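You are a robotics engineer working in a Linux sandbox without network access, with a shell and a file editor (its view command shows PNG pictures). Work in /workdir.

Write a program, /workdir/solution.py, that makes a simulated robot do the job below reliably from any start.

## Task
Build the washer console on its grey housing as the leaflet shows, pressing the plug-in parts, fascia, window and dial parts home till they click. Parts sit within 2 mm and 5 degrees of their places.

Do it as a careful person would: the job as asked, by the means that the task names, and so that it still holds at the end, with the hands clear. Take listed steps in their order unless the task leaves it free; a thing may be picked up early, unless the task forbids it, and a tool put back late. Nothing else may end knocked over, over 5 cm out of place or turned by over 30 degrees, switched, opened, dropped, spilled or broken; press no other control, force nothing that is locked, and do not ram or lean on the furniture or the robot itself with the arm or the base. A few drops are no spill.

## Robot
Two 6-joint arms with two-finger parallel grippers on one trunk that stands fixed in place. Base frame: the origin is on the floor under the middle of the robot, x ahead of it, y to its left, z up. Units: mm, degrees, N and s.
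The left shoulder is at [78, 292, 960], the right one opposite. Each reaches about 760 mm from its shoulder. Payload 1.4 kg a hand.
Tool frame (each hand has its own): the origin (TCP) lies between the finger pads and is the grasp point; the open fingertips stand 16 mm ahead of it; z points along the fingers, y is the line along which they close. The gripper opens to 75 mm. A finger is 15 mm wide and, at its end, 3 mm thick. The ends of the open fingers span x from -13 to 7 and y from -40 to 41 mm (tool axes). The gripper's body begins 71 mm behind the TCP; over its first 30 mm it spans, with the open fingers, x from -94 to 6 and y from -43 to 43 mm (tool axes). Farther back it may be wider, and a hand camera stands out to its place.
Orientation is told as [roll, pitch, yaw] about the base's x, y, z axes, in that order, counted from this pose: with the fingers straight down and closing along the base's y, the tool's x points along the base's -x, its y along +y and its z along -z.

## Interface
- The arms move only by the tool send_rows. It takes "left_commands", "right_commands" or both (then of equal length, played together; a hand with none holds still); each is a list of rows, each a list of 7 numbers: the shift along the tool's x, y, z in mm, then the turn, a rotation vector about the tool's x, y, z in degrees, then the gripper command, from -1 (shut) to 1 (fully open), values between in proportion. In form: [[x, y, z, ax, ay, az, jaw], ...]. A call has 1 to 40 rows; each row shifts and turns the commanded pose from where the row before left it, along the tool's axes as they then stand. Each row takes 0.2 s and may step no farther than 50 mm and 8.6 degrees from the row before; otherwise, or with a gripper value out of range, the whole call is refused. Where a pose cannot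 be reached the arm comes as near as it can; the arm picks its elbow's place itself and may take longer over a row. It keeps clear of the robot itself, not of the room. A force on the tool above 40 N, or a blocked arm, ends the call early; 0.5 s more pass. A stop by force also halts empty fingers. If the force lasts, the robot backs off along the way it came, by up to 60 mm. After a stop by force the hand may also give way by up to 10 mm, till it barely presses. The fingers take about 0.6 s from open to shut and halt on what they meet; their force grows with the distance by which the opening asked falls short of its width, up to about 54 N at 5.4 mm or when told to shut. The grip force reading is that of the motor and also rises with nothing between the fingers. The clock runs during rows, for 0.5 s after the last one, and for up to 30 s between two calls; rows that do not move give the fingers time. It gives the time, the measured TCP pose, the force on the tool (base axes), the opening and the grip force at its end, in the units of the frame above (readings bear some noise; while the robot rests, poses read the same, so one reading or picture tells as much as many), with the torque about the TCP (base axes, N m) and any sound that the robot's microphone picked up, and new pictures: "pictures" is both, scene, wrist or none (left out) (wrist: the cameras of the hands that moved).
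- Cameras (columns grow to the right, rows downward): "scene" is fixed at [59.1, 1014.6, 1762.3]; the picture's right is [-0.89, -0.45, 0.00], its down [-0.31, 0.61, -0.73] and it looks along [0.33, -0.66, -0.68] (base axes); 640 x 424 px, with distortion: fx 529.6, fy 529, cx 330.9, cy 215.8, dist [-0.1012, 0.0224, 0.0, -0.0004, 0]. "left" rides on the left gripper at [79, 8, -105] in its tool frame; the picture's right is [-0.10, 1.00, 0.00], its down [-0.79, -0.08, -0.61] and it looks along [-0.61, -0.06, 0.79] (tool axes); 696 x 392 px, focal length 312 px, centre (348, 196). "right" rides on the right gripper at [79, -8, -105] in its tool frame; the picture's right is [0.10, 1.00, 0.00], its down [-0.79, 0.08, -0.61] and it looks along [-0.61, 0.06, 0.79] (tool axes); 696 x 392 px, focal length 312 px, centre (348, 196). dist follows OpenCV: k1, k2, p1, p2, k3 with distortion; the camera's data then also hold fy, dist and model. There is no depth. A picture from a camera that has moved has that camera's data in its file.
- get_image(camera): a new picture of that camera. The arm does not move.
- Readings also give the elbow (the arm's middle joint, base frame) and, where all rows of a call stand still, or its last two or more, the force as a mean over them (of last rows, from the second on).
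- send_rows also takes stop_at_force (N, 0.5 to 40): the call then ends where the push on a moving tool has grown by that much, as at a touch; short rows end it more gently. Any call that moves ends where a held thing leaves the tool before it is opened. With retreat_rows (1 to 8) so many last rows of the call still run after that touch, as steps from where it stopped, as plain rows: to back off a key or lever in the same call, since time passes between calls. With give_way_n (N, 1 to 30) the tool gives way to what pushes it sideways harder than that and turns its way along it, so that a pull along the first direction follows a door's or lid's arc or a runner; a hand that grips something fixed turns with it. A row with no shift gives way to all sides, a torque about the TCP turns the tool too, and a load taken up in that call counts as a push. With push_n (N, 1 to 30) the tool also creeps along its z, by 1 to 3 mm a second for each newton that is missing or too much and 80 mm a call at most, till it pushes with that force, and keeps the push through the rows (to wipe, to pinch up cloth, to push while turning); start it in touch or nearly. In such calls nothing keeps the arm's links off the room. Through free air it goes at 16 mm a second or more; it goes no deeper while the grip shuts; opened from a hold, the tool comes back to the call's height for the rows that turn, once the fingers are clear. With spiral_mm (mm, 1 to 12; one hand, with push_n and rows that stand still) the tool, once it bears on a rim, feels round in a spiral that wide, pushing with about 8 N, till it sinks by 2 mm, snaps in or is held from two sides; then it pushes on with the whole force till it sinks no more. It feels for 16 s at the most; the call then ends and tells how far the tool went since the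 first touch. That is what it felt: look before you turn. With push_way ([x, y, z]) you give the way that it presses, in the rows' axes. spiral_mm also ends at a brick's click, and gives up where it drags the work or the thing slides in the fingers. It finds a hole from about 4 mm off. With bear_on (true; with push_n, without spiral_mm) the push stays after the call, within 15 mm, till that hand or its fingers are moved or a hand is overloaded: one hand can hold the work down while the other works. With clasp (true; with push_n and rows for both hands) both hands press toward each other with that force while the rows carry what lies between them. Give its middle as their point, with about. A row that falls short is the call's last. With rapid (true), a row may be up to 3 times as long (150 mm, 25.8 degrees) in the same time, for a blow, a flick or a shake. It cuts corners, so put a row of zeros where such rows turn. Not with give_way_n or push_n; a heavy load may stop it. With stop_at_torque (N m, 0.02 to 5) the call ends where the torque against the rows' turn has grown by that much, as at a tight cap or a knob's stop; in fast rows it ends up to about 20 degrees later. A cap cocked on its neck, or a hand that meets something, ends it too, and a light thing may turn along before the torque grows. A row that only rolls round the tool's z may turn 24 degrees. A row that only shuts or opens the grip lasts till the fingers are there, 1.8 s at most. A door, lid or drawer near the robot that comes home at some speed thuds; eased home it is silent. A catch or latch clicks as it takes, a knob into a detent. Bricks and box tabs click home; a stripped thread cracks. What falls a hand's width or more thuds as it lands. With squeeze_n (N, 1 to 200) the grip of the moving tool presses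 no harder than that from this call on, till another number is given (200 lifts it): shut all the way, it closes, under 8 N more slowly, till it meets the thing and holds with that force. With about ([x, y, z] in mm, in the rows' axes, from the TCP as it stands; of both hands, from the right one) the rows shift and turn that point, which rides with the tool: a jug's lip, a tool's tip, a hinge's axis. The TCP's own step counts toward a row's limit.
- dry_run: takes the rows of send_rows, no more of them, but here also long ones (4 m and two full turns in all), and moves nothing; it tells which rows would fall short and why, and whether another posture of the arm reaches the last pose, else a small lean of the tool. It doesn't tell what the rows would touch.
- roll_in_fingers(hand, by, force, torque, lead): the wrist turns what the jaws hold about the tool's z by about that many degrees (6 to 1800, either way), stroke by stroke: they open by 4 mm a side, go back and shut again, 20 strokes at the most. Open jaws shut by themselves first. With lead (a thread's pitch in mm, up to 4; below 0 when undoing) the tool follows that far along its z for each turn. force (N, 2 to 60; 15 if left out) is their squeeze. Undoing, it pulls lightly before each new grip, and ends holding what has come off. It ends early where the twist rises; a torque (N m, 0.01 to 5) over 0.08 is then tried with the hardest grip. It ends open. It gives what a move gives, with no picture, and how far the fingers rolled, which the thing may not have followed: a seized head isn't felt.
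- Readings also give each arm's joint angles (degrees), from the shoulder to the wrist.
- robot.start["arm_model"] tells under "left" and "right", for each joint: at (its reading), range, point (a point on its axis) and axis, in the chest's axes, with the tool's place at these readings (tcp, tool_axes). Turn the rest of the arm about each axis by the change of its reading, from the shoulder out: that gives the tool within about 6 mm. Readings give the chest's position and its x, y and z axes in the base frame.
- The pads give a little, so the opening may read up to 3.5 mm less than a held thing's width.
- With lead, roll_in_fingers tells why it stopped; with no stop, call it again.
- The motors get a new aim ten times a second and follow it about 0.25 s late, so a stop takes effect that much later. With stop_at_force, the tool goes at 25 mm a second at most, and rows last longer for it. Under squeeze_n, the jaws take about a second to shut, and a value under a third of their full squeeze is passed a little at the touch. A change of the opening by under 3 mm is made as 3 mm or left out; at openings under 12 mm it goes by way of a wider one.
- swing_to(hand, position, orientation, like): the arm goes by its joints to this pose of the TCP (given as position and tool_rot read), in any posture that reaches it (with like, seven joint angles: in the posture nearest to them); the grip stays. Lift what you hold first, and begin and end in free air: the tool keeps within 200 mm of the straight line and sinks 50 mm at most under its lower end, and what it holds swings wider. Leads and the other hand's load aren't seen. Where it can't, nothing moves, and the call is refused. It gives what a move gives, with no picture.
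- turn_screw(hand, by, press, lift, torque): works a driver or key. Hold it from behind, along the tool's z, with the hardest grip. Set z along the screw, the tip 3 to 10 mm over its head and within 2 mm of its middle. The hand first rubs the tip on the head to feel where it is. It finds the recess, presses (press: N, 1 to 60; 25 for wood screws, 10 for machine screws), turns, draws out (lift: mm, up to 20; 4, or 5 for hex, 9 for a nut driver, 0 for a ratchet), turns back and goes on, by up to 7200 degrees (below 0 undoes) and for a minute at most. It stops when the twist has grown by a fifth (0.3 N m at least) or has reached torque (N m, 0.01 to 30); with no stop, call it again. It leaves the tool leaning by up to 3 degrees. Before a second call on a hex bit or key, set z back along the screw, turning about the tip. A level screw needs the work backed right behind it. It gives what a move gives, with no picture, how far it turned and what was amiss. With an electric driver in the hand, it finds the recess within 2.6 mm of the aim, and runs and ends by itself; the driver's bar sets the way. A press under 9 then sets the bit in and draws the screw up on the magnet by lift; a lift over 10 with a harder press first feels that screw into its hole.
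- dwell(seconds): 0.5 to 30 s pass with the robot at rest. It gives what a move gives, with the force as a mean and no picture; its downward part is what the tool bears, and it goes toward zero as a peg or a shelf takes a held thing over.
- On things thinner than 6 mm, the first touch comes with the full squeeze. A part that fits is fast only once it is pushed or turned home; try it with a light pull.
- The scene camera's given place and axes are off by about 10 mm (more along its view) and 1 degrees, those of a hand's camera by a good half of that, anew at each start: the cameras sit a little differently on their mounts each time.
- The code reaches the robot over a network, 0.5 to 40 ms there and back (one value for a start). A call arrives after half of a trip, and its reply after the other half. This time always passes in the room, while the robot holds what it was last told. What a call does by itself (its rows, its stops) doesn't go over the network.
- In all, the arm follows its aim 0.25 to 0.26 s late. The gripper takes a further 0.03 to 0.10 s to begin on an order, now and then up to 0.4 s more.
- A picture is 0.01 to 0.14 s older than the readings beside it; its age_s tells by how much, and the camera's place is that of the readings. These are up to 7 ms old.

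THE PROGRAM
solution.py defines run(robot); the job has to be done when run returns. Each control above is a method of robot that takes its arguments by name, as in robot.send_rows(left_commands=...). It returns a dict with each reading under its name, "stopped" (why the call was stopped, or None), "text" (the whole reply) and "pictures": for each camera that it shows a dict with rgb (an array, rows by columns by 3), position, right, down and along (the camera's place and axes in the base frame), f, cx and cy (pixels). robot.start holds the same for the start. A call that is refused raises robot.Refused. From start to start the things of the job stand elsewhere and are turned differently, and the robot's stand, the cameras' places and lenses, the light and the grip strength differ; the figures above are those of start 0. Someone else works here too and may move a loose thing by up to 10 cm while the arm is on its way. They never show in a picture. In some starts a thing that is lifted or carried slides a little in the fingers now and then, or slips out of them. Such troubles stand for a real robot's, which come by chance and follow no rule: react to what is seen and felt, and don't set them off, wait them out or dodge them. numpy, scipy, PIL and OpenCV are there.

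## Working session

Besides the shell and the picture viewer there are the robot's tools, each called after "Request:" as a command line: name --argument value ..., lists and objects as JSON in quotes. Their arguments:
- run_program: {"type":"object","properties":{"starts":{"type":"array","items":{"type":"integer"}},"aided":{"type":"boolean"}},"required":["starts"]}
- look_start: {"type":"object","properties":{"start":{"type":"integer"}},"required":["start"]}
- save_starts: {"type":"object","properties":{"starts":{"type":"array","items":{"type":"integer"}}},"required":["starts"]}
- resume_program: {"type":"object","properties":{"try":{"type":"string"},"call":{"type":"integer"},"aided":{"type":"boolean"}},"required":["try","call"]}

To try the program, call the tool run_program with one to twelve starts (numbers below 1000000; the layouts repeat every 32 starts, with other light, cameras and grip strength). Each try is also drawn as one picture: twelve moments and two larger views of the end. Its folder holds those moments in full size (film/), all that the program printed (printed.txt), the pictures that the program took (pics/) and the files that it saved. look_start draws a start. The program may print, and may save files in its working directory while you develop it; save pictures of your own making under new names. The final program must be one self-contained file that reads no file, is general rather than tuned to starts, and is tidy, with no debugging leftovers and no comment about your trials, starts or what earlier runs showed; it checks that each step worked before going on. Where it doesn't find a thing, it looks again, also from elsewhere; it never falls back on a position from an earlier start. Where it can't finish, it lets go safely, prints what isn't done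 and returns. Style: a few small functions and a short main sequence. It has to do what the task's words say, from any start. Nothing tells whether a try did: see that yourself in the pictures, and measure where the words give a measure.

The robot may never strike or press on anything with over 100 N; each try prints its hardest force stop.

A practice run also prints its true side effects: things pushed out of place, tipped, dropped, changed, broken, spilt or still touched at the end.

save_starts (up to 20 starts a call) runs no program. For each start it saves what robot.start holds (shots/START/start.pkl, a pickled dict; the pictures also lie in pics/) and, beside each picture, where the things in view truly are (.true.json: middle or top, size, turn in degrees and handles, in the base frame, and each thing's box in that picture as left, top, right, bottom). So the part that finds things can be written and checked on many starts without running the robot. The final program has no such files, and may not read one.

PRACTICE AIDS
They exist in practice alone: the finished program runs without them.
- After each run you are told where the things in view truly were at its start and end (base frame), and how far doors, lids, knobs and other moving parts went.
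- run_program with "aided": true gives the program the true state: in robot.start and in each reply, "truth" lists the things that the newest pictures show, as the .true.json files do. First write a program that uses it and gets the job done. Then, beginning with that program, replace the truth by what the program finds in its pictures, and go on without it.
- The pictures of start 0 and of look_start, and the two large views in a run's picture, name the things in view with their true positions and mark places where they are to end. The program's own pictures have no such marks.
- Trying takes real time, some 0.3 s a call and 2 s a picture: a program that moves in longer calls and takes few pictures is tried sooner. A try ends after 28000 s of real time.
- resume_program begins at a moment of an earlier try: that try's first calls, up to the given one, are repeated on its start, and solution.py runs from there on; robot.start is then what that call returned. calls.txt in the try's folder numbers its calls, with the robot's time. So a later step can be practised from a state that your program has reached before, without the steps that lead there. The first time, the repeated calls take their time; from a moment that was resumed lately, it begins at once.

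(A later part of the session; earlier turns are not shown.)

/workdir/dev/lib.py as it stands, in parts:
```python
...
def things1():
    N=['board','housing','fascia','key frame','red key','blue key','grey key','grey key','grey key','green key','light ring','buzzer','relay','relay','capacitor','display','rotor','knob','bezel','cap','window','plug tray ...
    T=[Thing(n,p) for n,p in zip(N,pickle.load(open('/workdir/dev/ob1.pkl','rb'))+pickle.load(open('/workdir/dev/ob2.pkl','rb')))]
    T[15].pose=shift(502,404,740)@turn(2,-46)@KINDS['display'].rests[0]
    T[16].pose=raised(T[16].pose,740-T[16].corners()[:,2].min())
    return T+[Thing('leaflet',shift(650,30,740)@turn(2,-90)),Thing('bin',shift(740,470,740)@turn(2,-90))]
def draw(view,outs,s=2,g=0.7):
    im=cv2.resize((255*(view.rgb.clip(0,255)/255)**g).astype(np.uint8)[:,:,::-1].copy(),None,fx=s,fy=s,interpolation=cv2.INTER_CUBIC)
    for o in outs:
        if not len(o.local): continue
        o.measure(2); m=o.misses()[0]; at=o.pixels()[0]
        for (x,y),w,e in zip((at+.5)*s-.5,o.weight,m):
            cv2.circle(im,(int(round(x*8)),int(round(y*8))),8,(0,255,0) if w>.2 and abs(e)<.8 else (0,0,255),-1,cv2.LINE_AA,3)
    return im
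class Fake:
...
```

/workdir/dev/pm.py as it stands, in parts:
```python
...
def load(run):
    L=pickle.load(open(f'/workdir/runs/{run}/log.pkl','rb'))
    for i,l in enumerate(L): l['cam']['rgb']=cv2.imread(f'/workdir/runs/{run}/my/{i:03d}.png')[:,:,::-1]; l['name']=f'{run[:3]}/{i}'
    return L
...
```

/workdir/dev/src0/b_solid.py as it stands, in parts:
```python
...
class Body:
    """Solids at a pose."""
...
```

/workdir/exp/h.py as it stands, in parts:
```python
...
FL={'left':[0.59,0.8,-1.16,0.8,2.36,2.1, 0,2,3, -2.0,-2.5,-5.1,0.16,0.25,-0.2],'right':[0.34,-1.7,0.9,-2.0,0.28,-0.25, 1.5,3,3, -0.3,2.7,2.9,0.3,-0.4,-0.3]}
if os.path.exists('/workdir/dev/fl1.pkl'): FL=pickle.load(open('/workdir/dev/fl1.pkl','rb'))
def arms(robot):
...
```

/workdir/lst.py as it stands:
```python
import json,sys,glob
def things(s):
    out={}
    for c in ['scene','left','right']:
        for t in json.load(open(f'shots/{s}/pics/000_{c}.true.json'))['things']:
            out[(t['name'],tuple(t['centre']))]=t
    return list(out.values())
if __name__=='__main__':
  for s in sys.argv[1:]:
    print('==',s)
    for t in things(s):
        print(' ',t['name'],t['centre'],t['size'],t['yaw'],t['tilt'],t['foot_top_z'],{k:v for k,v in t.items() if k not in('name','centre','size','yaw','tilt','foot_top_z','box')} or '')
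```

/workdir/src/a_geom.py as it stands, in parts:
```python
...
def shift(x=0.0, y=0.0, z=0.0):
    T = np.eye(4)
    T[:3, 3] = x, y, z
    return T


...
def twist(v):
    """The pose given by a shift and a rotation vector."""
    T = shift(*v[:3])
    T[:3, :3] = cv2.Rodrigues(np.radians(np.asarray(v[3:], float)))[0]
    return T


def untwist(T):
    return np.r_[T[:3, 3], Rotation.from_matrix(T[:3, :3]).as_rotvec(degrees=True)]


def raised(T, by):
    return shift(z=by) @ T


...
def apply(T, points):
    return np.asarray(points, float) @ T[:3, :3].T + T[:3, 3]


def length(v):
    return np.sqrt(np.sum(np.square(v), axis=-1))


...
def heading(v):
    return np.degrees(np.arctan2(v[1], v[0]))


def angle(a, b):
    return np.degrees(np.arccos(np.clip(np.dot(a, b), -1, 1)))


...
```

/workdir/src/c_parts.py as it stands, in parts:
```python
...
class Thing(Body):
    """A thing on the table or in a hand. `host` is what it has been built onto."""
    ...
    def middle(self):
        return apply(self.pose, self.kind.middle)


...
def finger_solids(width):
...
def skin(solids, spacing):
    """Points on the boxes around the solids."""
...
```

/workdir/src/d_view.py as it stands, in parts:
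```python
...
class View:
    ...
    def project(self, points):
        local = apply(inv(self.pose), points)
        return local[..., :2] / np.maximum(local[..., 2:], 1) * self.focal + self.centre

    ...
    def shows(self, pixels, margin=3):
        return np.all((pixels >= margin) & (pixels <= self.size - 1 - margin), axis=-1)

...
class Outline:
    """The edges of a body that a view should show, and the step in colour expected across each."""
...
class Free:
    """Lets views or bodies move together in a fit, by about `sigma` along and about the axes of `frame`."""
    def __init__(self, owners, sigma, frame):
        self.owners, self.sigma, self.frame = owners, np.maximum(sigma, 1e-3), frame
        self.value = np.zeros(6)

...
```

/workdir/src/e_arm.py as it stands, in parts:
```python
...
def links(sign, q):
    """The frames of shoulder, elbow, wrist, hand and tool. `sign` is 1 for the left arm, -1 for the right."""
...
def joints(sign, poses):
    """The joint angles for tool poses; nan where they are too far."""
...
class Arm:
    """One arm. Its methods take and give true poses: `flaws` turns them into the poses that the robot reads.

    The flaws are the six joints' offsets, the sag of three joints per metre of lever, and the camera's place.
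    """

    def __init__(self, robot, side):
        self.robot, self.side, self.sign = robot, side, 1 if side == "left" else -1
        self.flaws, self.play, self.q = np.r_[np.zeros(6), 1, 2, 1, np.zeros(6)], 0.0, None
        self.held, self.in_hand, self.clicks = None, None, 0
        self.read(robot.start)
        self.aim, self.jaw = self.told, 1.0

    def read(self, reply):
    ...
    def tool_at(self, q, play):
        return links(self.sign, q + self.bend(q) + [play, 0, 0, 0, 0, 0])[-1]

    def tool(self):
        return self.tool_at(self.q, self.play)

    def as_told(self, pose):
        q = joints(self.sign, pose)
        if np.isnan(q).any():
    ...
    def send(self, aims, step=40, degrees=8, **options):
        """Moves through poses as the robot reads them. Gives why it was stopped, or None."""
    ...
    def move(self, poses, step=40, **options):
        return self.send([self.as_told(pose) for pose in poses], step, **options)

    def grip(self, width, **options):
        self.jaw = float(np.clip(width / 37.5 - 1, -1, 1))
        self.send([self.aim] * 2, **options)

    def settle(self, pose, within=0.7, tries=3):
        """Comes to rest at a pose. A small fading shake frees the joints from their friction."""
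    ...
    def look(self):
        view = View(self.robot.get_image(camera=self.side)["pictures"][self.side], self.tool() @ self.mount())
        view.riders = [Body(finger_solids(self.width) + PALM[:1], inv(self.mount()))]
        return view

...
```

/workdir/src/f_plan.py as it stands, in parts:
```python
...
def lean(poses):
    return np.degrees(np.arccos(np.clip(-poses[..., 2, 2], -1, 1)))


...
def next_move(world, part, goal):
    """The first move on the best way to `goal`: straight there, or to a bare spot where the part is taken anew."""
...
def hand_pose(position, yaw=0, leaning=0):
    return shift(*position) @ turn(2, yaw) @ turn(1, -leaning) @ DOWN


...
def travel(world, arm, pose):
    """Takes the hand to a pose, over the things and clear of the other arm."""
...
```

```bash
cd /workdir; cat runs/015_start1/calls.txt | head -8; tail -5 runs/015_start1/calls.txt; python3 - <<'E'
exec(open('/workdir/dev/lib.py').read())
for t in things1(): print(t.name,t.pose[:3,3],round(heading(t.pose[:3,0]),1),round(angle(t.pose[:3,2],UP),1))
d=Fake(1).start; print(d.keys()); print(d['text'][:600])
E
python3 lst.py 1; python3 -V
```

```text
1 0.1 s dry_run
2 0.1 s dry_run
3 0.1 s dry_run
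4 0.1 s dry_run
5 0.1 s dry_run
6 0.1 s dry_run
7 0.1 s dry_run
8 0.1 s dry_run
270 11.7 s get_image
271 13.2 s send_rows
272 13.3 s get_image
273 15.8 s send_rows
274 15.8 s get_image
board [315.14  -0.26 752.  ] -90.0 0.0
housing [410.07  -0.21 740.  ] -90.0 0.0
fascia [489.69 -14.2  740.  ] -89.4 0.0
key frame [539.78 266.29 740.  ] -104.8 0.0
red key [ 242.94 -178.92  740.  ] 0.0 0.0
blue key [ 218.57 -269.08  740.  ] -0.0 0.0
grey key [586.05  17.72 740.  ] 0.0 0.0
grey key [206.42 159.06 740.  ] 0.0 0.0
grey key [255.47  18.59 740.  ] -0.0 0.0
green key [359.1  -21.21 740.  ] -0.0 0.0
light ring [ 533.22 -302.86  740.  ] 0.0 0.0
buzzer [588.69  78.43 740.  ] -0.0 0.0
relay [610.82 246.41 747.5 ] -2.3 90.0
relay [324.2  211.66 747.5 ] -22.5 90.0
capacitor [199.33  62.32 745.5 ] 55.5 90.0
display [504.12 406.04 738.86] -46.0 22.0
rotor [ 233.98 -108.61  757.62] 49.7 108.1
knob [ 461.01 -377.93  740.  ] -0.7 0.0
bezel [581.89 -75.47 740.  ] 4.8 0.0
cap [ 649.01 -361.21  740.  ] -1.4 0.0
window [ 371.3  -295.59  749.  ] -101.6 0.0
plug tray [419.88 261.96 740.  ] -90.0 0.0
dial tray [ 349.38 -253.49  740.  ] -101.6 0.0
leaflet [650.  30. 740.] -90.0 0.0
bin [740. 470. 740.] -90.0 0.0
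dict_keys(['stopped', 'text', 'clock', 'left_position', 'left_tool_rot', 'left_contact_force', 'left_wrist_torque', 'left_grip_width', 'left_grip_force', 'left_joint angles', 'left_elbow', 'right_position', 'right_tool_rot', 'right_contact_force', 'right_wrist_torque', 'right_grip_width', 'right_grip_force', 'right_joint angles', 'right_elbow', 'chest position', 'chest axes', 'pictures', 'arm_model'])
clock: 0.0
left_position: [291.8, 415.6, 952.3]
left_tool_rot: [0.4, -0.1, 0.0]
left_contact_force: [0.0, 0.6, -0.2]
left_wrist_torque: [-0.02, 0.0, -0.05]
left_grip_width: 75.0
left_grip_force: 0.1
left_joint angles: [-22.6, 6.0, 0.0, 104.6, 69.2, 90.4, -22.5]
left_elbow: [104.0, 317.9, 1222.9]
right_position: [363.9, -236.5, 953.0]
right_tool_rot: [0.2, 0.3, -0.2]
right_contact_force: [0.3, 0.7, 0.9]
right_wrist_torque: [0.03, -0.01, -0.01]
right_grip_width: 75.0
right_grip_force: 0.0
right_joint angles: [10.2, 18.3, 0.0, 89.4, 72.5, 89.7, 10.4]
right_elbow: [161.0, -281.9, 1211.1]
chest pos
== 1
  console housing [410.0, 0.0, 749.0] [294.0, 60.0, 18.0] -90.0 0 [740.0, 758.0] 
  circuit board [315.0, 0.0, 763.0] [281.0, 47.0, 22.0] -90.0 0 [752.0, 774.0] 
  key frame [540.0, 266.0, 746.0] [147.0, 22.0, 12.0] -105.0 0 [740.0, 752.0] 
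  red push key [243.0, -179.0, 755.0] [14.0, 14.0, 30.0] 113.0 0 [740.0, 770.0] 
  blue push key [218.0, -269.0, 755.0] [14.0, 14.0, 30.0] -95.0 0 [740.0, 770.0] 
  grey push key [586.0, 17.0, 755.0] [14.0, 14.0, 30.0] -54.0 0 [740.0, 770.0] 
  grey push key [207.0, 159.0, 755.0] [14.0, 14.0, 30.0] 65.0 0 [740.0, 770.0] 
  grey push key [255.0, 19.0, 755.0] [14.0, 14.0, 30.0] -30.0 0 [740.0, 770.0] 
  green push key [359.0, -21.0, 755.0] [14.0, 14.0, 30.0] 96.0 0 [740.0, 770.0] 
  light ring [534.0, -303.0, 751.0] [42.0, 40.0, 22.0] 24.0 0 [740.0, 762.0] 
  console fascia [490.0, -14.0, 756.0] [294.0, 60.0, 33.0] -89.0 0 [740.0, 773.0] 
  relay [611.0, 236.0, 747.0] [19.0, 15.0, 20.0] -3.0 90 [740.0, 755.0] 
  relay [321.0, 203.0, 747.0] [19.0, 15.0, 20.0] -22.0 90 [740.0, 755.0] 
  film capacitor [207.0, 57.0, 745.0] [18.0, 11.0, 20.0] 56.0 90 [740.0, 751.0] 
  buzzer [588.0, 78.0, 748.0] [14.0, 14.0, 16.0] -117.0 0 [740.0, 756.0] 
  time display [502.0, 404.0, 746.0] [50.0, 24.0, 16.0] -48.0 22 [734.0, 757.0] 
Python 3.13.15
```

```bash
cd /workdir; ls v | head -80; ls runs; cat mont.py
```

```text
a.png
b.png
002_start1
004_start1
005_start1
006_start1
007_start1
008_start1
009_start1
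010_start1
011_start1
012_start1
013_start1
014_start1
015_start1
import sys,cv2,numpy as np
def mont(files,out,cols=2,scale=1.0,labels=None):
    ims=[cv2.imread(f) if isinstance(f,str) else f for f in files]
    ims=[cv2.resize(i,None,fx=scale,fy=scale,interpolation=cv2.INTER_CUBIC if scale>1 else cv2.INTER_AREA) for i in ims]
    h=max(i.shape[0] for i in ims); w=max(i.shape[1] for i in ims)
    rows=(len(ims)+cols-1)//cols
    M=np.zeros((rows*h,cols*w,3),np.uint8)
    for k,i in enumerate(ims):
        i=i.copy()
        lab=labels[k] if labels else (files[k][-28:] if isinstance(files[k],str) else str(k))
        cv2.putText(i,lab,(3,12),cv2.FONT_HERSHEY_SIMPLEX,0.4,(0,255,255),1)
        M[k//cols*h:k//cols*h+i.shape[0],k%cols*w:k%cols*w+i.shape[1]]=i
    cv2.imwrite(out,M)
if __name__=='__main__':
    mont(sys.argv[4:],sys.argv[1],int(sys.argv[2]),float(sys.argv[3]))
```

```bash
cd /workdir; python3 - <<'E'
import re
p='src/e_arm.py'; s=open(p).read()
s=s.replace('''    The flaws are the six joints' offsets, the sag of three joints per metre of lever, and the camera's place.
''','''    The flaws are the six joints' offsets, the sag of three joints per metre of lever, and the camera's place.
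    `drift` is what the pictures add to them near the place where the hand works.
''')
s=s.replace('''self.held, self.in_hand, self.clicks = None, None, 0''','''self.held, self.in_hand, self.clicks, self.drift = None, None, 0, np.eye(4)''')
s=s.replace('''        return self.tool_at(self.q, self.play)

    def as_told(self, pose):
        q = joints(self.sign, pose)''','''        return self.drift @ self.tool_at(self.q, self.play)

    def as_told(self, pose):
        q = joints(self.sign, inv(self.drift) @ pose)''')
open(p,'w').write(s)
E
cat > src/g_see.py <<'E'


# ---------------------------------------------------------------- keeping track of the things

HAND_DOUBT = np.array([1.5, 1.5, 1.5, 0.3, 0.3, 0.3])
GRIP_DOUBT = np.array([1.2, 0.4, 0.8, 1, 3, 1])


class World:
    """The arms, the things, and where the table has been seen bare."""

    def __init__(self, robot):
        self.arms = [Arm(robot, side) for side in ("left", "right")]
        self.things, self.bare = [], np.zeros(CELLS, bool)

    def other(self, arm):
        return self.arms[arm is self.arms[0]]

    def named(self, name):
        return [thing for thing in self.things if thing.name == name]

    def group(self, thing):
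        """A thing and all that is built onto it."""
        return [thing] + [each for part in self.things if part.host is thing for each in self.group(part)]

    def freedom(self, thing):
        """How a thing may differ from what is known of it."""
        for arm in self.arms:
            if arm.held is thing:
                return Free([thing], GRIP_DOUBT, arm.tool())
        swing = 60 / thing.kind.radius
        if thing.host:
            sigma = [0.3, 0.3, 0.4, swing / 6, swing / 6, swing / 6]
        elif thing.name == "board":
            sigma = [2, 2, 1, 2, 0.5, swing]
        else:
            sigma = [2, 2, 0.1, swing / 10, swing / 10, swing]
        return Free(self.group(thing), np.array(sigma), shift(*thing.middle()))


def in_sight(view, thing, far=420):
    points = apply(thing.pose, skin(thing.solids[:1], 40))
    return np.any(view.shows(view.project(points)) & (length(points - view.pose[:3, 3]) < far))


def outlines_in(view, things, hands=()):
    seen = [thing for thing in things if in_sight(view, thing)]
    bodies = seen + list(hands)
    outlines = [Outline(view, body, [other for other in bodies if other is not body]) for body in bodies]
    return [outline for outline in outlines if len(outline.local) > 3]


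def observe(world, arms, reaches=((6, 4), (3, 2, 2))):
    """Takes a picture with each arm, and fits the hands and the things in sight. Gives the outlines."""
    views, hands = [arm.look() for arm in arms], [Body(finger_solids(arm.width), arm.tool()) for arm in arms]
    things = [thing for thing in world.things if thing.name not in ("leaflet", "bin")]
    frees = [Free([view, hand] + [arm.held] * bool(arm.held), HAND_DOUBT, hand.pose)
             for arm, view, hand in zip(arms, views, hands)]
    frees += [world.freedom(thing) for thing in things if any(in_sight(view, thing) for view in views)]
    for some in reaches:
        outlines = [outline for view, own in zip(views, hands)
                    for outline in outlines_in(view, things, [hand for hand in hands if hand is not own])]
        fit(outlines, frees, some)
    for arm, hand in zip(arms, hands):
        arm.drift = hand.pose @ inv(arm.tool_at(arm.q, arm.play))
        if arm.held:
            arm.in_hand = inv(hand.pose) @ arm.held.pose
    return outlines


def support(outlines, thing):
    """How well the pictures bear out that the thing is where it is thought to be, from 0 to 1."""
    own = [outline for outline in outlines if outline.body is thing]
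    return sum(outline.support() * len(outline.local) for outline in own) / (4 + sum(len(o.local) for o in own))
E
cat > dev/harness.py <<'E'
# dev only: logging, overlays, checkpoints
exec(open('/workdir/dev/lib.py').read())
class Spy:
    def __init__(s,robot,n=0): s.r=robot; s.n=n; s.start=robot.start; s.Refused=robot.Refused; s.truth=None
    def __getattr__(s,k):
        f=getattr(s.r,k)
        def g(**kw):
            s.n+=1; r=f(**kw)
            if k=='get_image': s.truth=r.get('truth'); s.pic=r['pictures'][kw['camera']]
            if k!='dry_run':
                extra={a:b for a,b in r.items() if not a.startswith(('left_','right_','chest')) and a not in('text','clock','pictures','truth','arm_model') and b}
                if extra: print('   #',s.n,k,extra)
            return r
        return g
SHOT=[0]
def save_overlay(outs,tag=''):
    os.makedirs('my',exist_ok=True)
    for v in dict.fromkeys(o.view for o in outs):
        SHOT[0]+=1; cv2.imwrite(f'my/{SHOT[0]:03d}{tag}.jpg',draw(v,[o for o in outs if o.view is v]),[1,88])
_observe=observe
def observe(world,arms,*a,**k):
    t=time.process_time(); outs=_observe(world,arms,*a,**k); t=time.process_time()-t
    save_overlay(outs,'_%d'%arms[0].robot.n)
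    print('  obs',SHOT[0],'call',arms[0].robot.n,*[f'{x.side[0]} drift {untwist(inv(x.tool_at(x.q,x.play))@x.tool())}' for x in arms],f'{t:.1f}s')
    return outs
def checkpoint(world,tag):
    st=dict(n=world.arms[0].robot.n,bare=np.packbits(world.bare),things=[(t.name,t.pose,world.things.index(t.host) if t.host else None) for t in world.things],
      arms=[{k:(world.things.index(v) if k=='held' and v else v) for k,v in a.__dict__.items() if k not in('robot','reply')} for a in world.arms])
    pickle.dump(st,open(f'cp_{st["n"]}.pkl','wb')); print('CHECKPOINT',tag,st['n'])
def restore(robot,path):
    st=pickle.load(open(path,'rb')); spy=Spy(robot,st['n']); w=World.__new__(World)
    w.things=[Thing(n,p) for n,p,h in st['things']]; w.bare=np.unpackbits(st['bare'])[:CELLS.prod()].reshape(CELLS).astype(bool)
    for t,(n,p,h) in zip(w.things,st['things']): t.host=None if h is None else w.things[h]
    w.arms=[]
    for d in st['arms']:
        a=Arm.__new__(Arm); a.__dict__.update(d); a.robot=spy; a.held=None if d['held'] is None else w.things[d['held']]; w.arms.append(a)
    return w
def world1(robot):
    w=World(Spy(robot)); w.things=things1(); w.bare[170+200:640+200,1000-560:1000+560]=True
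    FL=pickle.load(open('/workdir/dev/fl1.pkl','rb'))
    for a in w.arms: a.flaws=np.array(FL[a.side],float)
    return w
def say(a,tag,T=None):
    t=a.tool(); print(tag,a.robot.n,t[:3,3] if T is None else (t-T)[:3,3],'' if T is None else untwist(t@inv(T))[3:],'F',a.force,'w',a.width)
def rel(part,goal):
    return untwist(inv(goal)@part.pose)
def truth(a,name): print('   truth',[(t['name'],t['centre'],t['yaw'],t['tilt'],t['foot_top_z']) for t in a.robot.truth or [] if name in t['name']])
E
cat > solution.py <<'E'
exec(open('/workdir/dev/harness.py').read())
exec(open('/workdir/exp/cur.py').read())
E
cat > exp/cur.py <<'E'
def take(w,part,m):
    arm=m.arm; part.pose=m.pick; arm.grip(min(75,m.width+9)); arm.drift=np.eye(4)
    travel(w,arm,raised(part.pose@m.grasp,45)); o=observe(w,[arm]); print('support',support(o,part))
    T=part.pose@m.grasp; arm.settle(raised(T,22)); say(arm,'settled',raised(T,22)); o=observe(w,[arm]); T=part.pose@m.grasp
    arm.move([T],step=8); say(arm,'down',T)
    arm.grip(0,squeeze_n=25); say(arm,'shut',T); print(arm.reply['text'])
    arm.held,arm.in_hand=part,inv(arm.tool())@part.pose; h0=arm.in_hand
    arm.move([raised(T,40)],step=15); say(arm,'up',raised(T,40)); o=observe(w,[arm]); print('support',support(o,part),'in hand change',untwist(arm.in_hand@inv(h0)))
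def run(robot):
    w=world1(robot); part=w.named('board')[0]; host=w.named('housing')[0]; goal=lambda: host.pose@shift(0,0,7)
    m=next_move(w,part,goal()); arm=m.arm; print(arm.side,m.width,m.final,lean(m.pick@m.grasp))
    take(w,part,m); checkpoint(w,'held')
    at=lambda h: raised(goal(),h)@inv(arm.in_hand)
    travel(w,arm,at(30)); observe(w,[arm]); print(rel(part,goal()))
    for h in(20,15):
        arm.settle(at(h)); observe(w,[arm]); print(rel(part,goal())); truth(arm,'board')
    checkpoint(w,'hover')
    for h in(12,9,6,3,0,-3,-6):
        arm.move([at(h)]); say(arm,f'h {h}',at(h)); observe(w,[arm]); print(rel(part,goal())); truth(arm,'board')
    arm.held=None; part.host=host; arm.grip(m.width+9); say(arm,'open'); arm.move([raised(arm.tool(),50)]); observe(w,[arm]); print(rel(part,goal())); truth(arm,'o')
    checkpoint(w,'done')
E
```

```text
(no output)
```

Request:
run_program --starts '[1]' --aided true

```text
start 1: the program crashed; ended at 36 s after 30 calls; force stops 0; side effects: wb board is still touched; picture: runs/016_start1/film.png
truly, at the start (base frame, mm): console housing middle [410.0, 0.0, 749.0], turned -90.0 degrees; circuit board middle [315.0, 0.0, 763.0], turned -90.0 degrees; key frame middle [540.0, 266.0, 746.0], turned -105.0 degrees; red push key middle [243.0, -179.0, 755.0], turned 113.0 degrees; blue push key middle [218.0, -269.0, 755.0], turned -95.0 degrees; grey push key middle [586.0, 17.0, 755.0], turned -54.0 degrees; grey push key middle [207.0, 159.0, 755.0], turned 65.0 degrees; grey push key middle [255.0, 19.0, 755.0], turned -30.0 degrees; green push key middle [359.0, -21.0, 755.0], turned 96.0 degrees; light ring middle [534.0, -303.0, 751.0], turned 24.0 degrees; console fascia middle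 [490.0, -14.0, 756.0], turned -89.0 degrees; relay middle [611.0, 236.0, 747.0], turned -3.0 degrees; relay middle [321.0, 203.0, 747.0], turned -22.0 degrees; film capacitor middle [207.0, 57.0, 745.0], turned 56.0 degrees; buzzer middle [588.0, 78.0, 748.0], turned -117.0 degrees; time display middle [502.0, 404.0, 746.0], turned -48.0 degrees
truly, at the end (base frame, mm): console housing middle [410.0, 0.0, 749.0], turned -90.0 degrees; circuit board middle [418.0, 0.0, 767.0], turned -94.0 degrees; key frame middle [540.0, 266.0, 746.0], turned -105.0 degrees; red push key middle [243.0, -179.0, 755.0], turned 113.0 degrees; blue push key middle [218.0, -269.0, 755.0], turned -95.0 degrees; grey push key middle [586.0, 17.0, 755.0], turned -54.0 degrees; grey push key middle [255.0, 19.0, 755.0], turned -30.0 degrees; green push key middle [359.0, -21.0, 755.0], turned 96.0 degrees; light ring middle [534.0, -303.0, 751.0], turned 24.0 degrees; console fascia middle [490.0, -14.0, 756.0], turned -89.0 degrees; relay middle [611.0, 236.0, 747.0], turned -3.0 degrees; relay middle [321.0, 203.0, 747.0], turned -22.0 degrees; film capacitor middle [207.0, 57.0, 745.0], turned 56.0 degrees; buzzer middle [588.0, 78.0, 748.0], turned -117.0 degrees; time display middle [502.0, 404.0, 746.0], turned -48.0 degrees; selector rotor middle [247.0, -125.0, 750.0], turned -87.0 degrees
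 20 l drift [ 0.25  0.04  0.48 -0.12 -0.08  0.07] 0.3s
[-0.27 -0.12 14.12  0.02  0.06 -0.  ]
   truth [('circuit board', [410.0, 0.0, 772.0], -90.0, 0, [761.0, 783.0])]
CHECKPOINT hover 20
   # 21 send_rows {"left joints allow a turn about the tool's z of": [160.0, -80.0]}
h 12 21 [ 0.27 -0.16  2.01] [-0.04 -0.12 -0.03] F [ 0.2 -0.7 -0.7] w 21.6
  obs 7 call 22 l drift [ 0.16  0.07  0.44 -0.12 -0.13  0.05] 0.3s
[ 0.19  0.45 14.    0.22 -0.03  0.01]
   truth [('circuit board', [410.0, 0.0, 772.0], -90.0, 0, [761.0, 784.0])]
   # 23 send_rows {"left joints allow a turn about the tool's z of": [160.0, -80.0]}
h 9 23 [ 1.45 -1.04  4.32] [-0.33 -0.6  -0.04] F [ 0.2  0.7 -0.8] w 21.6
  obs 8 call 24 l drift [-0.01 -0.16  0.42 -0.17 -0.13  0.02] 0.3s
[ 1.44  1.92 13.22  0.66 -0.29  0.02]
   truth [('circuit board', [412.0, -1.0, 772.0], -90.0, 0, [760.0, 783.0])]
   # 25 send_rows {"left joints allow a turn about the tool's z of": [160.0, -80.0]}
h 6 25 [ 1.11 -0.87  4.69] [-0.29 -0.66 -0.01] F [-1.6  0.5 -1.6] w 21.6
  obs 9 call 26 l drift [-0.31 -0.18 -0.04 -0.16 -0.16  0.  ] 0.3s
[ 1.25  1.65 10.69  0.68 -0.31  0.02]
   truth [('circuit board', [411.0, -1.0, 769.0], -90.0, 0, [757.0, 781.0])]
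   # 27 send_rows {"left joints allow a turn about the tool's z of": [160.0, -80.0]}
h 3 27 [ 1.47 -1.47  6.63] [-0.31 -0.58 -0.02] F [-0.7  0.3 -0.1] w 21.6
  obs 10 call 28 l drift [-1.73  0.12 -1.43 -0.25 -0.23  0.05] 0.3s
[ 1.02  1.44 12.41 -1.55 -0.29 -0.63]
   truth [('circuit board', [411.0, -1.0, 768.0], -90.0, 0, [756.0, 780.0])]
   # 29 send_rows {"left joints allow a turn about the tool's z of": [160.0, -80.0]}
h 0 29 [ 9.94 -0.03  9.26] [ 1.19  5.22 -2.25] F [-10.5   4.9  19.4] w 22.0
  obs 10 call 30 l drift [-2.08  0.33 -1.66 -0.26 -0.22  0.03] 0.3s
[  44.53 -197.76   17.52   -4.43    1.14   -2.13]
   truth [('circuit board', [418.0, 0.0, 767.0], -94.0, 5, [752.0, 783.0])]
Traceback (most recent call last):
  File "<string>", line 19, in run
  File "/workdir/src/e_arm.py", line 127, in move
    return self.send([self.as_told(pose) for pose in poses], step, **options)
                      ~~~~~~~~~~~~^^^^^^
  File "/workdir/src/e_arm.py", line 97, in as_told
    raise Trouble("a pose is out of reach")
<run_path>.Trouble: a pose is out of reach
```

```bash
cd /workdir; cat runs/016_start1/printed.txt | head -60; ls runs/016_start1 runs/016_start1/my
```

```text
left 21.5 True 9.999964528915134
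   # 1 send_rows {"left joints allow a turn about the tool's z of": [100.0, -150.0]}
   # 3 send_rows {"left joints allow a turn about the tool's z of": [170.0, -70.0]}
  obs 1 call 4 l drift [ 0.35  0.34  0.25 -0.12 -0.04  0.11] 0.3s
support 0.5286970359983638
   # 5 send_rows {"left joints allow a turn about the tool's z of": [170.0, -70.0]}
settled 5 [0.3  0.09 0.97] [0.05 0.04 0.19] F [ 0.6 -0.5 -0.4] w 30.1
  obs 2 call 6 l drift [ 0.56  0.44  0.45 -0.15 -0.02  0.13] 0.3s
   # 7 send_rows {"left joints allow a turn about the tool's z of": [170.0, -70.0]}
down 7 [ 1.21 -0.94  0.83] [-0.21 -0.43  0.24] F [ 0.2 -0.2  0.4] w 30.1
   # 8 send_rows {"left joints allow a turn about the tool's z of": [170.0, -70.0]}
shut 8 [ 0.45 -0.4   0.53] [-0.11 -0.23  0.03] F [-0.7  0.   1.4] w 21.6
clock: 13.1
left_position: [326.6, -7.1, 777.4]
left_tool_rot: [-2.0, -9.1, -1.4]
left_contact_force: [-0.7, 0.0, 1.4]
left_mean force: [-0.38, -0.32, 0.64]
left_wrist_torque: [0.02, -0.02, -0.03]
left_grip_width: 21.6
left_grip_force: 24.8
left_joint angles: [46.8, 41.0, 0.0, 95.8, 35.4, 95.1, 44.9]
left_elbow: [191.9, 158.9, 1159.1]
right_position: [363.9, -236.6, 953.0]
right_tool_rot: [0.2, 0.3, -0.2]
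right_contact_force: [0.7, 0.8, -0.1]
right_mean force: [0.14, -0.14, -0.18]
right_wrist_torque: [-0.02, 0.01, 0.01]
right_grip_width: 75.0
right_grip_force: 0.1
right_joint angles: [10.2, 18.3, 0.0, 89.4, 72.5, 89.7, 10.4]
right_elbow: [161.0, -281.9, 1211.1]
left joints allow a turn about the tool's z of: [170.0, -70.0]
chest position: [0.0, 0.1, 959.9]
chest axes: [[1.0, 0.0, 0.0], [0.0, 1.0, 0.0], [0.0, 0.0, 1.0]]
   # 9 send_rows {"left joints allow a turn about the tool's z of": [170.0, -70.0]}
up 9 [-1.24  1.64 -5.73] [ 0.41  0.16 -0.15] F [ 1.4 -2.4 -0.8] w 21.6
  obs 3 call 10 l drift [ 0.62  0.38  0.82 -0.15  0.03  0.17] 0.3s
support 0.5013536740444513 in hand change [ 0.17 -0.42  0.21  0.02 -0.08  0.07]
CHECKPOINT held 10
   # 12 send_rows {"left joints allow a turn about the tool's z of": [160.0, -80.0]}
  obs 4 call 13 l drift [-0.08 -0.06 -0.22 -0.17 -0.08  0.09] 0.3s
[-0.38 -1.18 29.66  0.31  0.19 -0.09]
   # 14 send_rows {"left joints allow a turn about the tool's z of": [160.0, -80.0]}
   # 15 send_rows {"left joints allow a turn about the tool's z of": [160.0, -80.0]}
   # 16 send_rows {"left joints allow a turn about the tool's z of": [160.0, -80.0]}
  obs 5 call 17 l drift [ 0.09  0.12  0.57 -0.17  0.    0.07] 0.3s
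[ 0.45  0.21 21.67 -0.   -0.09  0.07]
   truth [('circuit board', [410.0, -1.0, 780.0], -90.0, 0, [768.0, 791.0])]
   # 18 send_rows {"left joints allow a turn about the tool's z of": [160.0, -80.0]}
   # 19 send_rows {"left joints allow a turn about the tool's z of": [160.0, -80.0]}
  obs 6 call 20 l drift [ 0.25  0.04  0.48 -0.12 -0.08  0.07] 0.3s
[-0.27 -0.12 14.12  0.02  0.06 -0.  ]
   truth [('circuit board', [410.0, 0.0, 772.0], -90.0, 0, [761.0, 783.0])]
CHECKPOINT hover 20
   # 21 send_rows {"left joints allow a turn about the tool's z of": [160.0, -80.0]}
h 12 21 [ 0.27 -0.16  2.01] [-0.04 -0.12 -0.03] F [ 0.2 -0.7 -0.7] w 21.6
  obs 7 call 22 l drift [ 0.16  0.07  0.44 -0.12 -0.13  0.05] 0.3s
[ 0.19  0.45 14.    0.22 -0.03  0.01]
   truth [('circuit board', [410.0, 0.0, 772.0], -90.0, 0, [761.0, 784.0])]
   # 23 send_rows {"left joints allow a turn about the tool's z of": [160.0, -80.0]}
runs/016_start1:
calls.txt
cp_10.pkl
cp_20.pkl
film
film.png
my
pics
printed.txt
solution.py

runs/016_start1/my:
001_4.jpg
002_6.jpg
003_10.jpg
004_13.jpg
005_17.jpg
006_20.jpg
007_22.jpg
008_24.jpg
009_26.jpg
010_28.jpg
```

View /workdir/runs/016_start1/my/006_20.jpg

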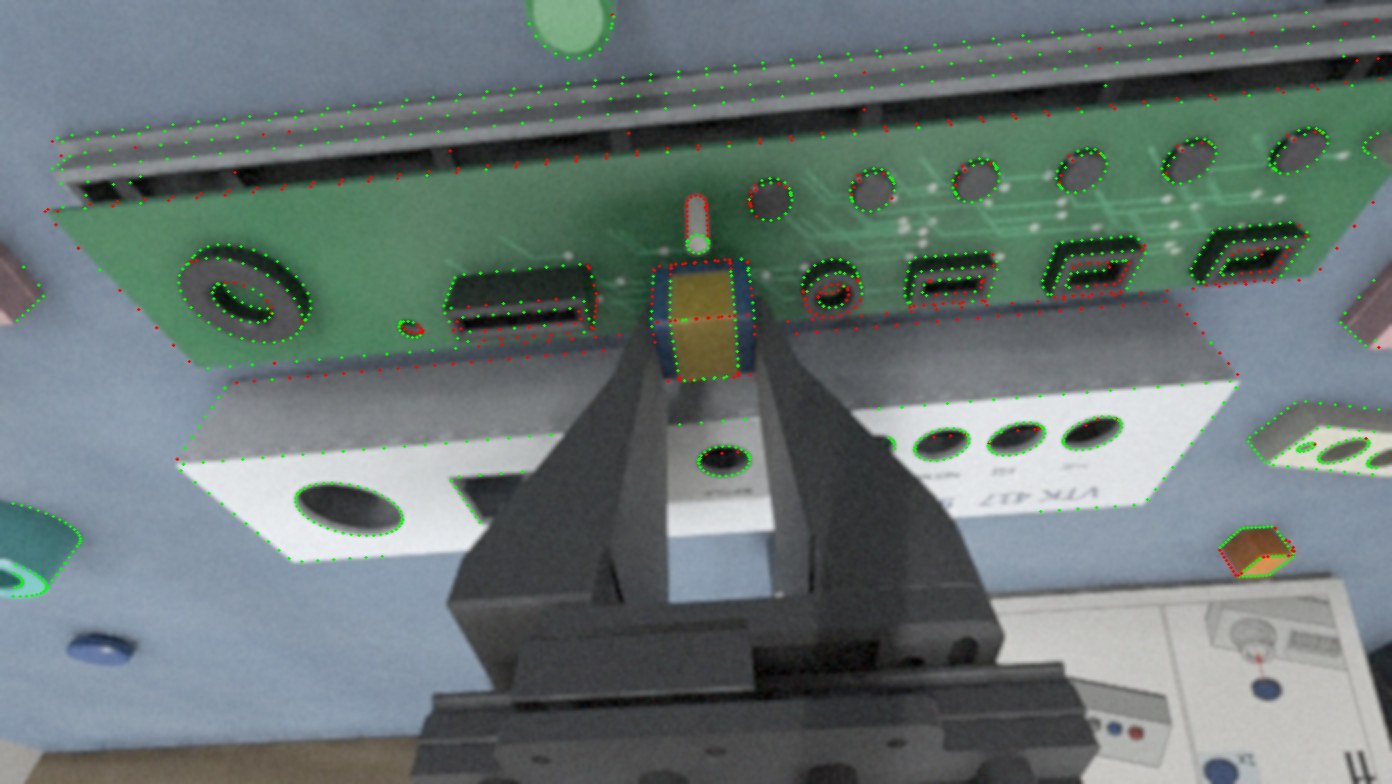

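View /workdir/runs/016_start1/my/010_28.jpg

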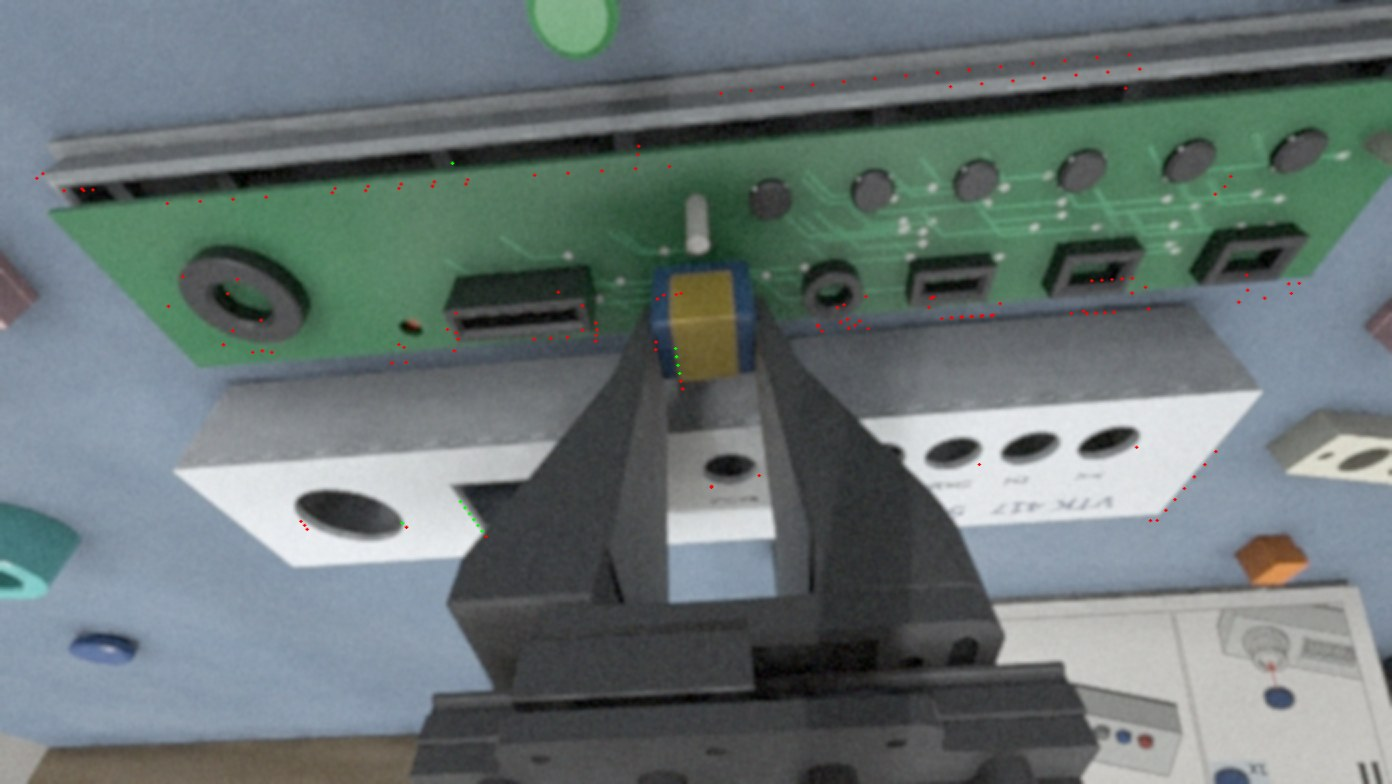

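```bash
cd /workdir; python3 - <<'E'
p='src/d_view.py'; s=open(p).read()
s=s.replace("self.owners, self.sigma, self.frame = owners, np.maximum(sigma, 1e-3), frame","self.owners, self.sigma, self.frame = owners, np.maximum(sigma, 1e-3), twist(untwist(frame))")
open(p,'w').write(s)
p='dev/harness.py'; s=open(p).read()
s=s.replace("startswith(('left_','right_','chest'))","startswith(('left','right','chest'))")
open(p,'w').write(s)
E
cat > exp/cur.py <<'E'
def run(robot):
    w=world1(robot); arm=w.arms[0]; LOG=[]
    T=hand_pose((420,20,830),0,10); travel(w,arm,T); arm.settle(T)
    q0=joints(1,arm.told); s=np.array([1,1,-1,1,1,1.])
    def go(d,rows=1):
        q=q0+d; arm.send([links(1,q)[-1]]*rows); print('cmd',np.array(d),'got',arm.q-q0,'gap',q-arm.q); LOG.append((d,arm.q-q0))
    for x in list(np.arange(1,11)*.15)+list(1.5-np.arange(1,21)*.15)+list(-1.5+np.arange(1,11)*.15): go(s*x)
    print('steps')
    for x in (1,-1,2,-2,.7,-.7,1.2,-1.2,4,3,2,1,0): go(s*x)
    print('slow ramps')
    for a,b in((0,2),(2,-2),(-2,0)):
        arm.send([links(1,q0+s*x)[-1] for x in np.linspace(a,b,12)]); print(b,'gap',q0+s*b-arm.q); go(s*b,3)
E
```

```text
(no output)
```

Request:
run_program --starts '[1]' --aided true

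```text
start 1: the program ran to its end; ended at 58 s after 62 calls; force stops 0; side effects: none; picture: runs/017_start1/film.png
truly, at the start (base frame, mm): console housing middle [410.0, 0.0, 749.0], turned -90.0 degrees; circuit board middle [315.0, 0.0, 763.0], turned -90.0 degrees; key frame middle [540.0, 266.0, 746.0], turned -105.0 degrees; red push key middle [243.0, -179.0, 755.0], turned 113.0 degrees; blue push key middle [218.0, -269.0, 755.0], turned -95.0 degrees; grey push key middle [586.0, 17.0, 755.0], turned -54.0 degrees; grey push key middle [207.0, 159.0, 755.0], turned 65.0 degrees; grey push key middle [255.0, 19.0, 755.0], turned -30.0 degrees; green push key middle [359.0, -21.0, 755.0], turned 96.0 degrees; light ring middle [534.0, -303.0, 751.0], turned 24.0 degrees; console fascia middle [490.0, -14.0, 756.0], turned -89.0 degrees; relay middle [611.0, 236.0, 747.0], turned -3.0 degrees; relay middle [321.0, 203.0, 747.0], turned -22.0 degrees; film capacitor middle [207.0, 57.0, 745.0], turned 56.0 degrees; buzzer middle [588.0, 78.0, 748.0], turned -117.0 degrees; time display middle [502.0, 404.0, 746.0], turned -48.0 degrees
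truly, at the end (base frame, mm): console housing middle [410.0, 0.0, 749.0], turned -90.0 degrees; circuit board middle [315.0, 0.0, 763.0], turned -90.0 degrees; key frame middle [540.0, 266.0, 746.0], turned -105.0 degrees; red push key middle [243.0, -179.0, 755.0], turned 113.0 degrees; blue push key middle [218.0, -269.0, 755.0], turned -95.0 degrees; grey push key middle [586.0, 17.0, 755.0], turned -54.0 degrees; grey push key middle [255.0, 19.0, 755.0], turned -30.0 degrees; green push key middle [359.0, -21.0, 755.0], turned 96.0 degrees; light ring middle [534.0, -303.0, 751.0], turned 24.0 degrees; console fascia middle [490.0, -14.0, 756.0], turned -89.0 degrees; relay middle [611.0, 236.0, 747.0], turned -3.0 degrees; relay middle [321.0, 203.0, 747.0], turned -22.0 degrees; film capacitor middle [207.0, 57.0, 745.0], turned 56.0 degrees; buzzer middle [588.0, 78.0, 748.0], turned -117.0 degrees; time display middle [502.0, 404.0, 746.0], turned -48.0 degrees; selector rotor middle [250.0, -122.0, 750.0], turned -40.0 degrees
7   0.68  0.45  0.48]
cmd [-0.45 -0.45  0.45 -0.45 -0.45 -0.45] got [-0.51 -0.54  0.31 -0.38 -0.6  -0.84] gap [ 0.06  0.09  0.14 -0.07  0.15  0.39]
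cmd [-0.3 -0.3  0.3 -0.3 -0.3 -0.3] got [-0.44 -0.52  0.28 -0.36 -0.59 -0.77] gap [0.14 0.22 0.02 0.06 0.29 0.47]
cmd [-0.15 -0.15  0.15 -0.15 -0.15 -0.15] got [-0.36 -0.54  0.7  -0.75 -0.57 -0.7 ] gap [ 0.21  0.39 -0.55  0.6   0.42  0.55]
cmd [ 0.  0. -0.  0.  0.  0.] got [-0.14 -0.31  0.28 -0.26 -0.08 -0.17] gap [ 0.14  0.31 -0.28  0.26  0.08  0.17]
steps
cmd [ 1.  1. -1.  1.  1.  1.] got [ 0.8   0.89 -1.08  1.05  0.73  0.57] gap [ 0.2   0.11  0.08 -0.05  0.27  0.43]
cmd [-1. -1.  1. -1. -1. -1.] got [-1.   -0.8   1.4  -1.26 -1.06 -0.93] gap [ 0.   -0.2  -0.4   0.26  0.06 -0.07]
cmd [ 2.  2. -2.  2.  2.  2.] got [ 1.84  1.25 -1.47  1.71  1.64  1.94] gap [ 0.16  0.75 -0.53  0.29  0.36  0.06]
cmd [-2. -2.  2. -2. -2. -2.] got [-1.81 -1.51  1.75 -1.69 -1.82 -1.97] gap [-0.19 -0.49  0.25 -0.31 -0.18 -0.03]
cmd [ 0.7  0.7 -0.7  0.7  0.7  0.7] got [ 0.68  0.59 -1.16  1.02  0.68  0.71] gap [ 0.02  0.11  0.46 -0.32  0.02 -0.01]
cmd [-0.7 -0.7  0.7 -0.7 -0.7 -0.7] got [-0.5  -0.16  0.55 -0.52 -0.43 -0.8 ] gap [-0.2  -0.54  0.15 -0.18 -0.27  0.1 ]
cmd [ 1.2  1.2 -1.2  1.2  1.2  1.2] got [ 1.05  0.75 -1.07  0.82  0.94  0.97] gap [ 0.15  0.45 -0.13  0.38  0.26  0.23]
cmd [-1.2 -1.2  1.2 -1.2 -1.2 -1.2] got [-0.98 -0.32  0.59 -0.7  -1.25 -1.07] gap [-0.22 -0.88  0.61 -0.5   0.05 -0.13]
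cmd [ 4.  4. -4.  4.  4.  4.] got [ 4.16  3.82 -3.94  3.7   3.8   3.97] gap [-0.16  0.18 -0.06  0.3   0.2   0.03]
cmd [ 3.  3. -3.  3.  3.  3.] got [ 3.27  3.63 -3.28  3.04  3.29  3.16] gap [-0.27 -0.63  0.28 -0.04 -0.29 -0.16]
cmd [ 2.  2. -2.  2.  2.  2.] got [ 2.06  2.56 -2.18  2.01  2.    2.15] gap [-0.06 -0.56  0.18 -0.01  0.   -0.15]
cmd [ 1.  1. -1.  1.  1.  1.] got [ 1.05  1.69 -1.37  1.08  1.16  1.05] gap [-0.05 -0.69  0.37 -0.08 -0.16 -0.05]
cmd [ 0.  0. -0.  0.  0.  0.] got [-0.01  0.41  0.13 -0.28  0.02 -0.18] gap [ 0.01 -0.41 -0.13  0.28 -0.02  0.18]
slow ramps
2 gap [ 0.33  0.69 -0.65  0.56  0.5   0.53]
cmd [ 2.  2. -2.  2.  2.  2.] got [ 1.67  1.3  -1.36  1.45  1.5   1.47] gap [ 0.33  0.7  -0.64  0.55  0.5   0.53]
-2 gap [ 0.07 -0.34  0.03 -0.14  0.04  0.23]
cmd [-2. -2.  2. -2. -2. -2.] got [-2.08 -1.65  1.95 -1.85 -2.02 -2.14] gap [ 0.08 -0.35  0.05 -0.15  0.02  0.14]
0 gap [ 0.29  0.41 -0.39  0.3   0.52  0.7 ]
cmd [ 0.  0. -0.  0.  0.  0.] got [-0.29 -0.41  0.39 -0.3  -0.52 -0.7 ] gap [ 0.29  0.41 -0.39  0.3   0.52  0.7 ]
```

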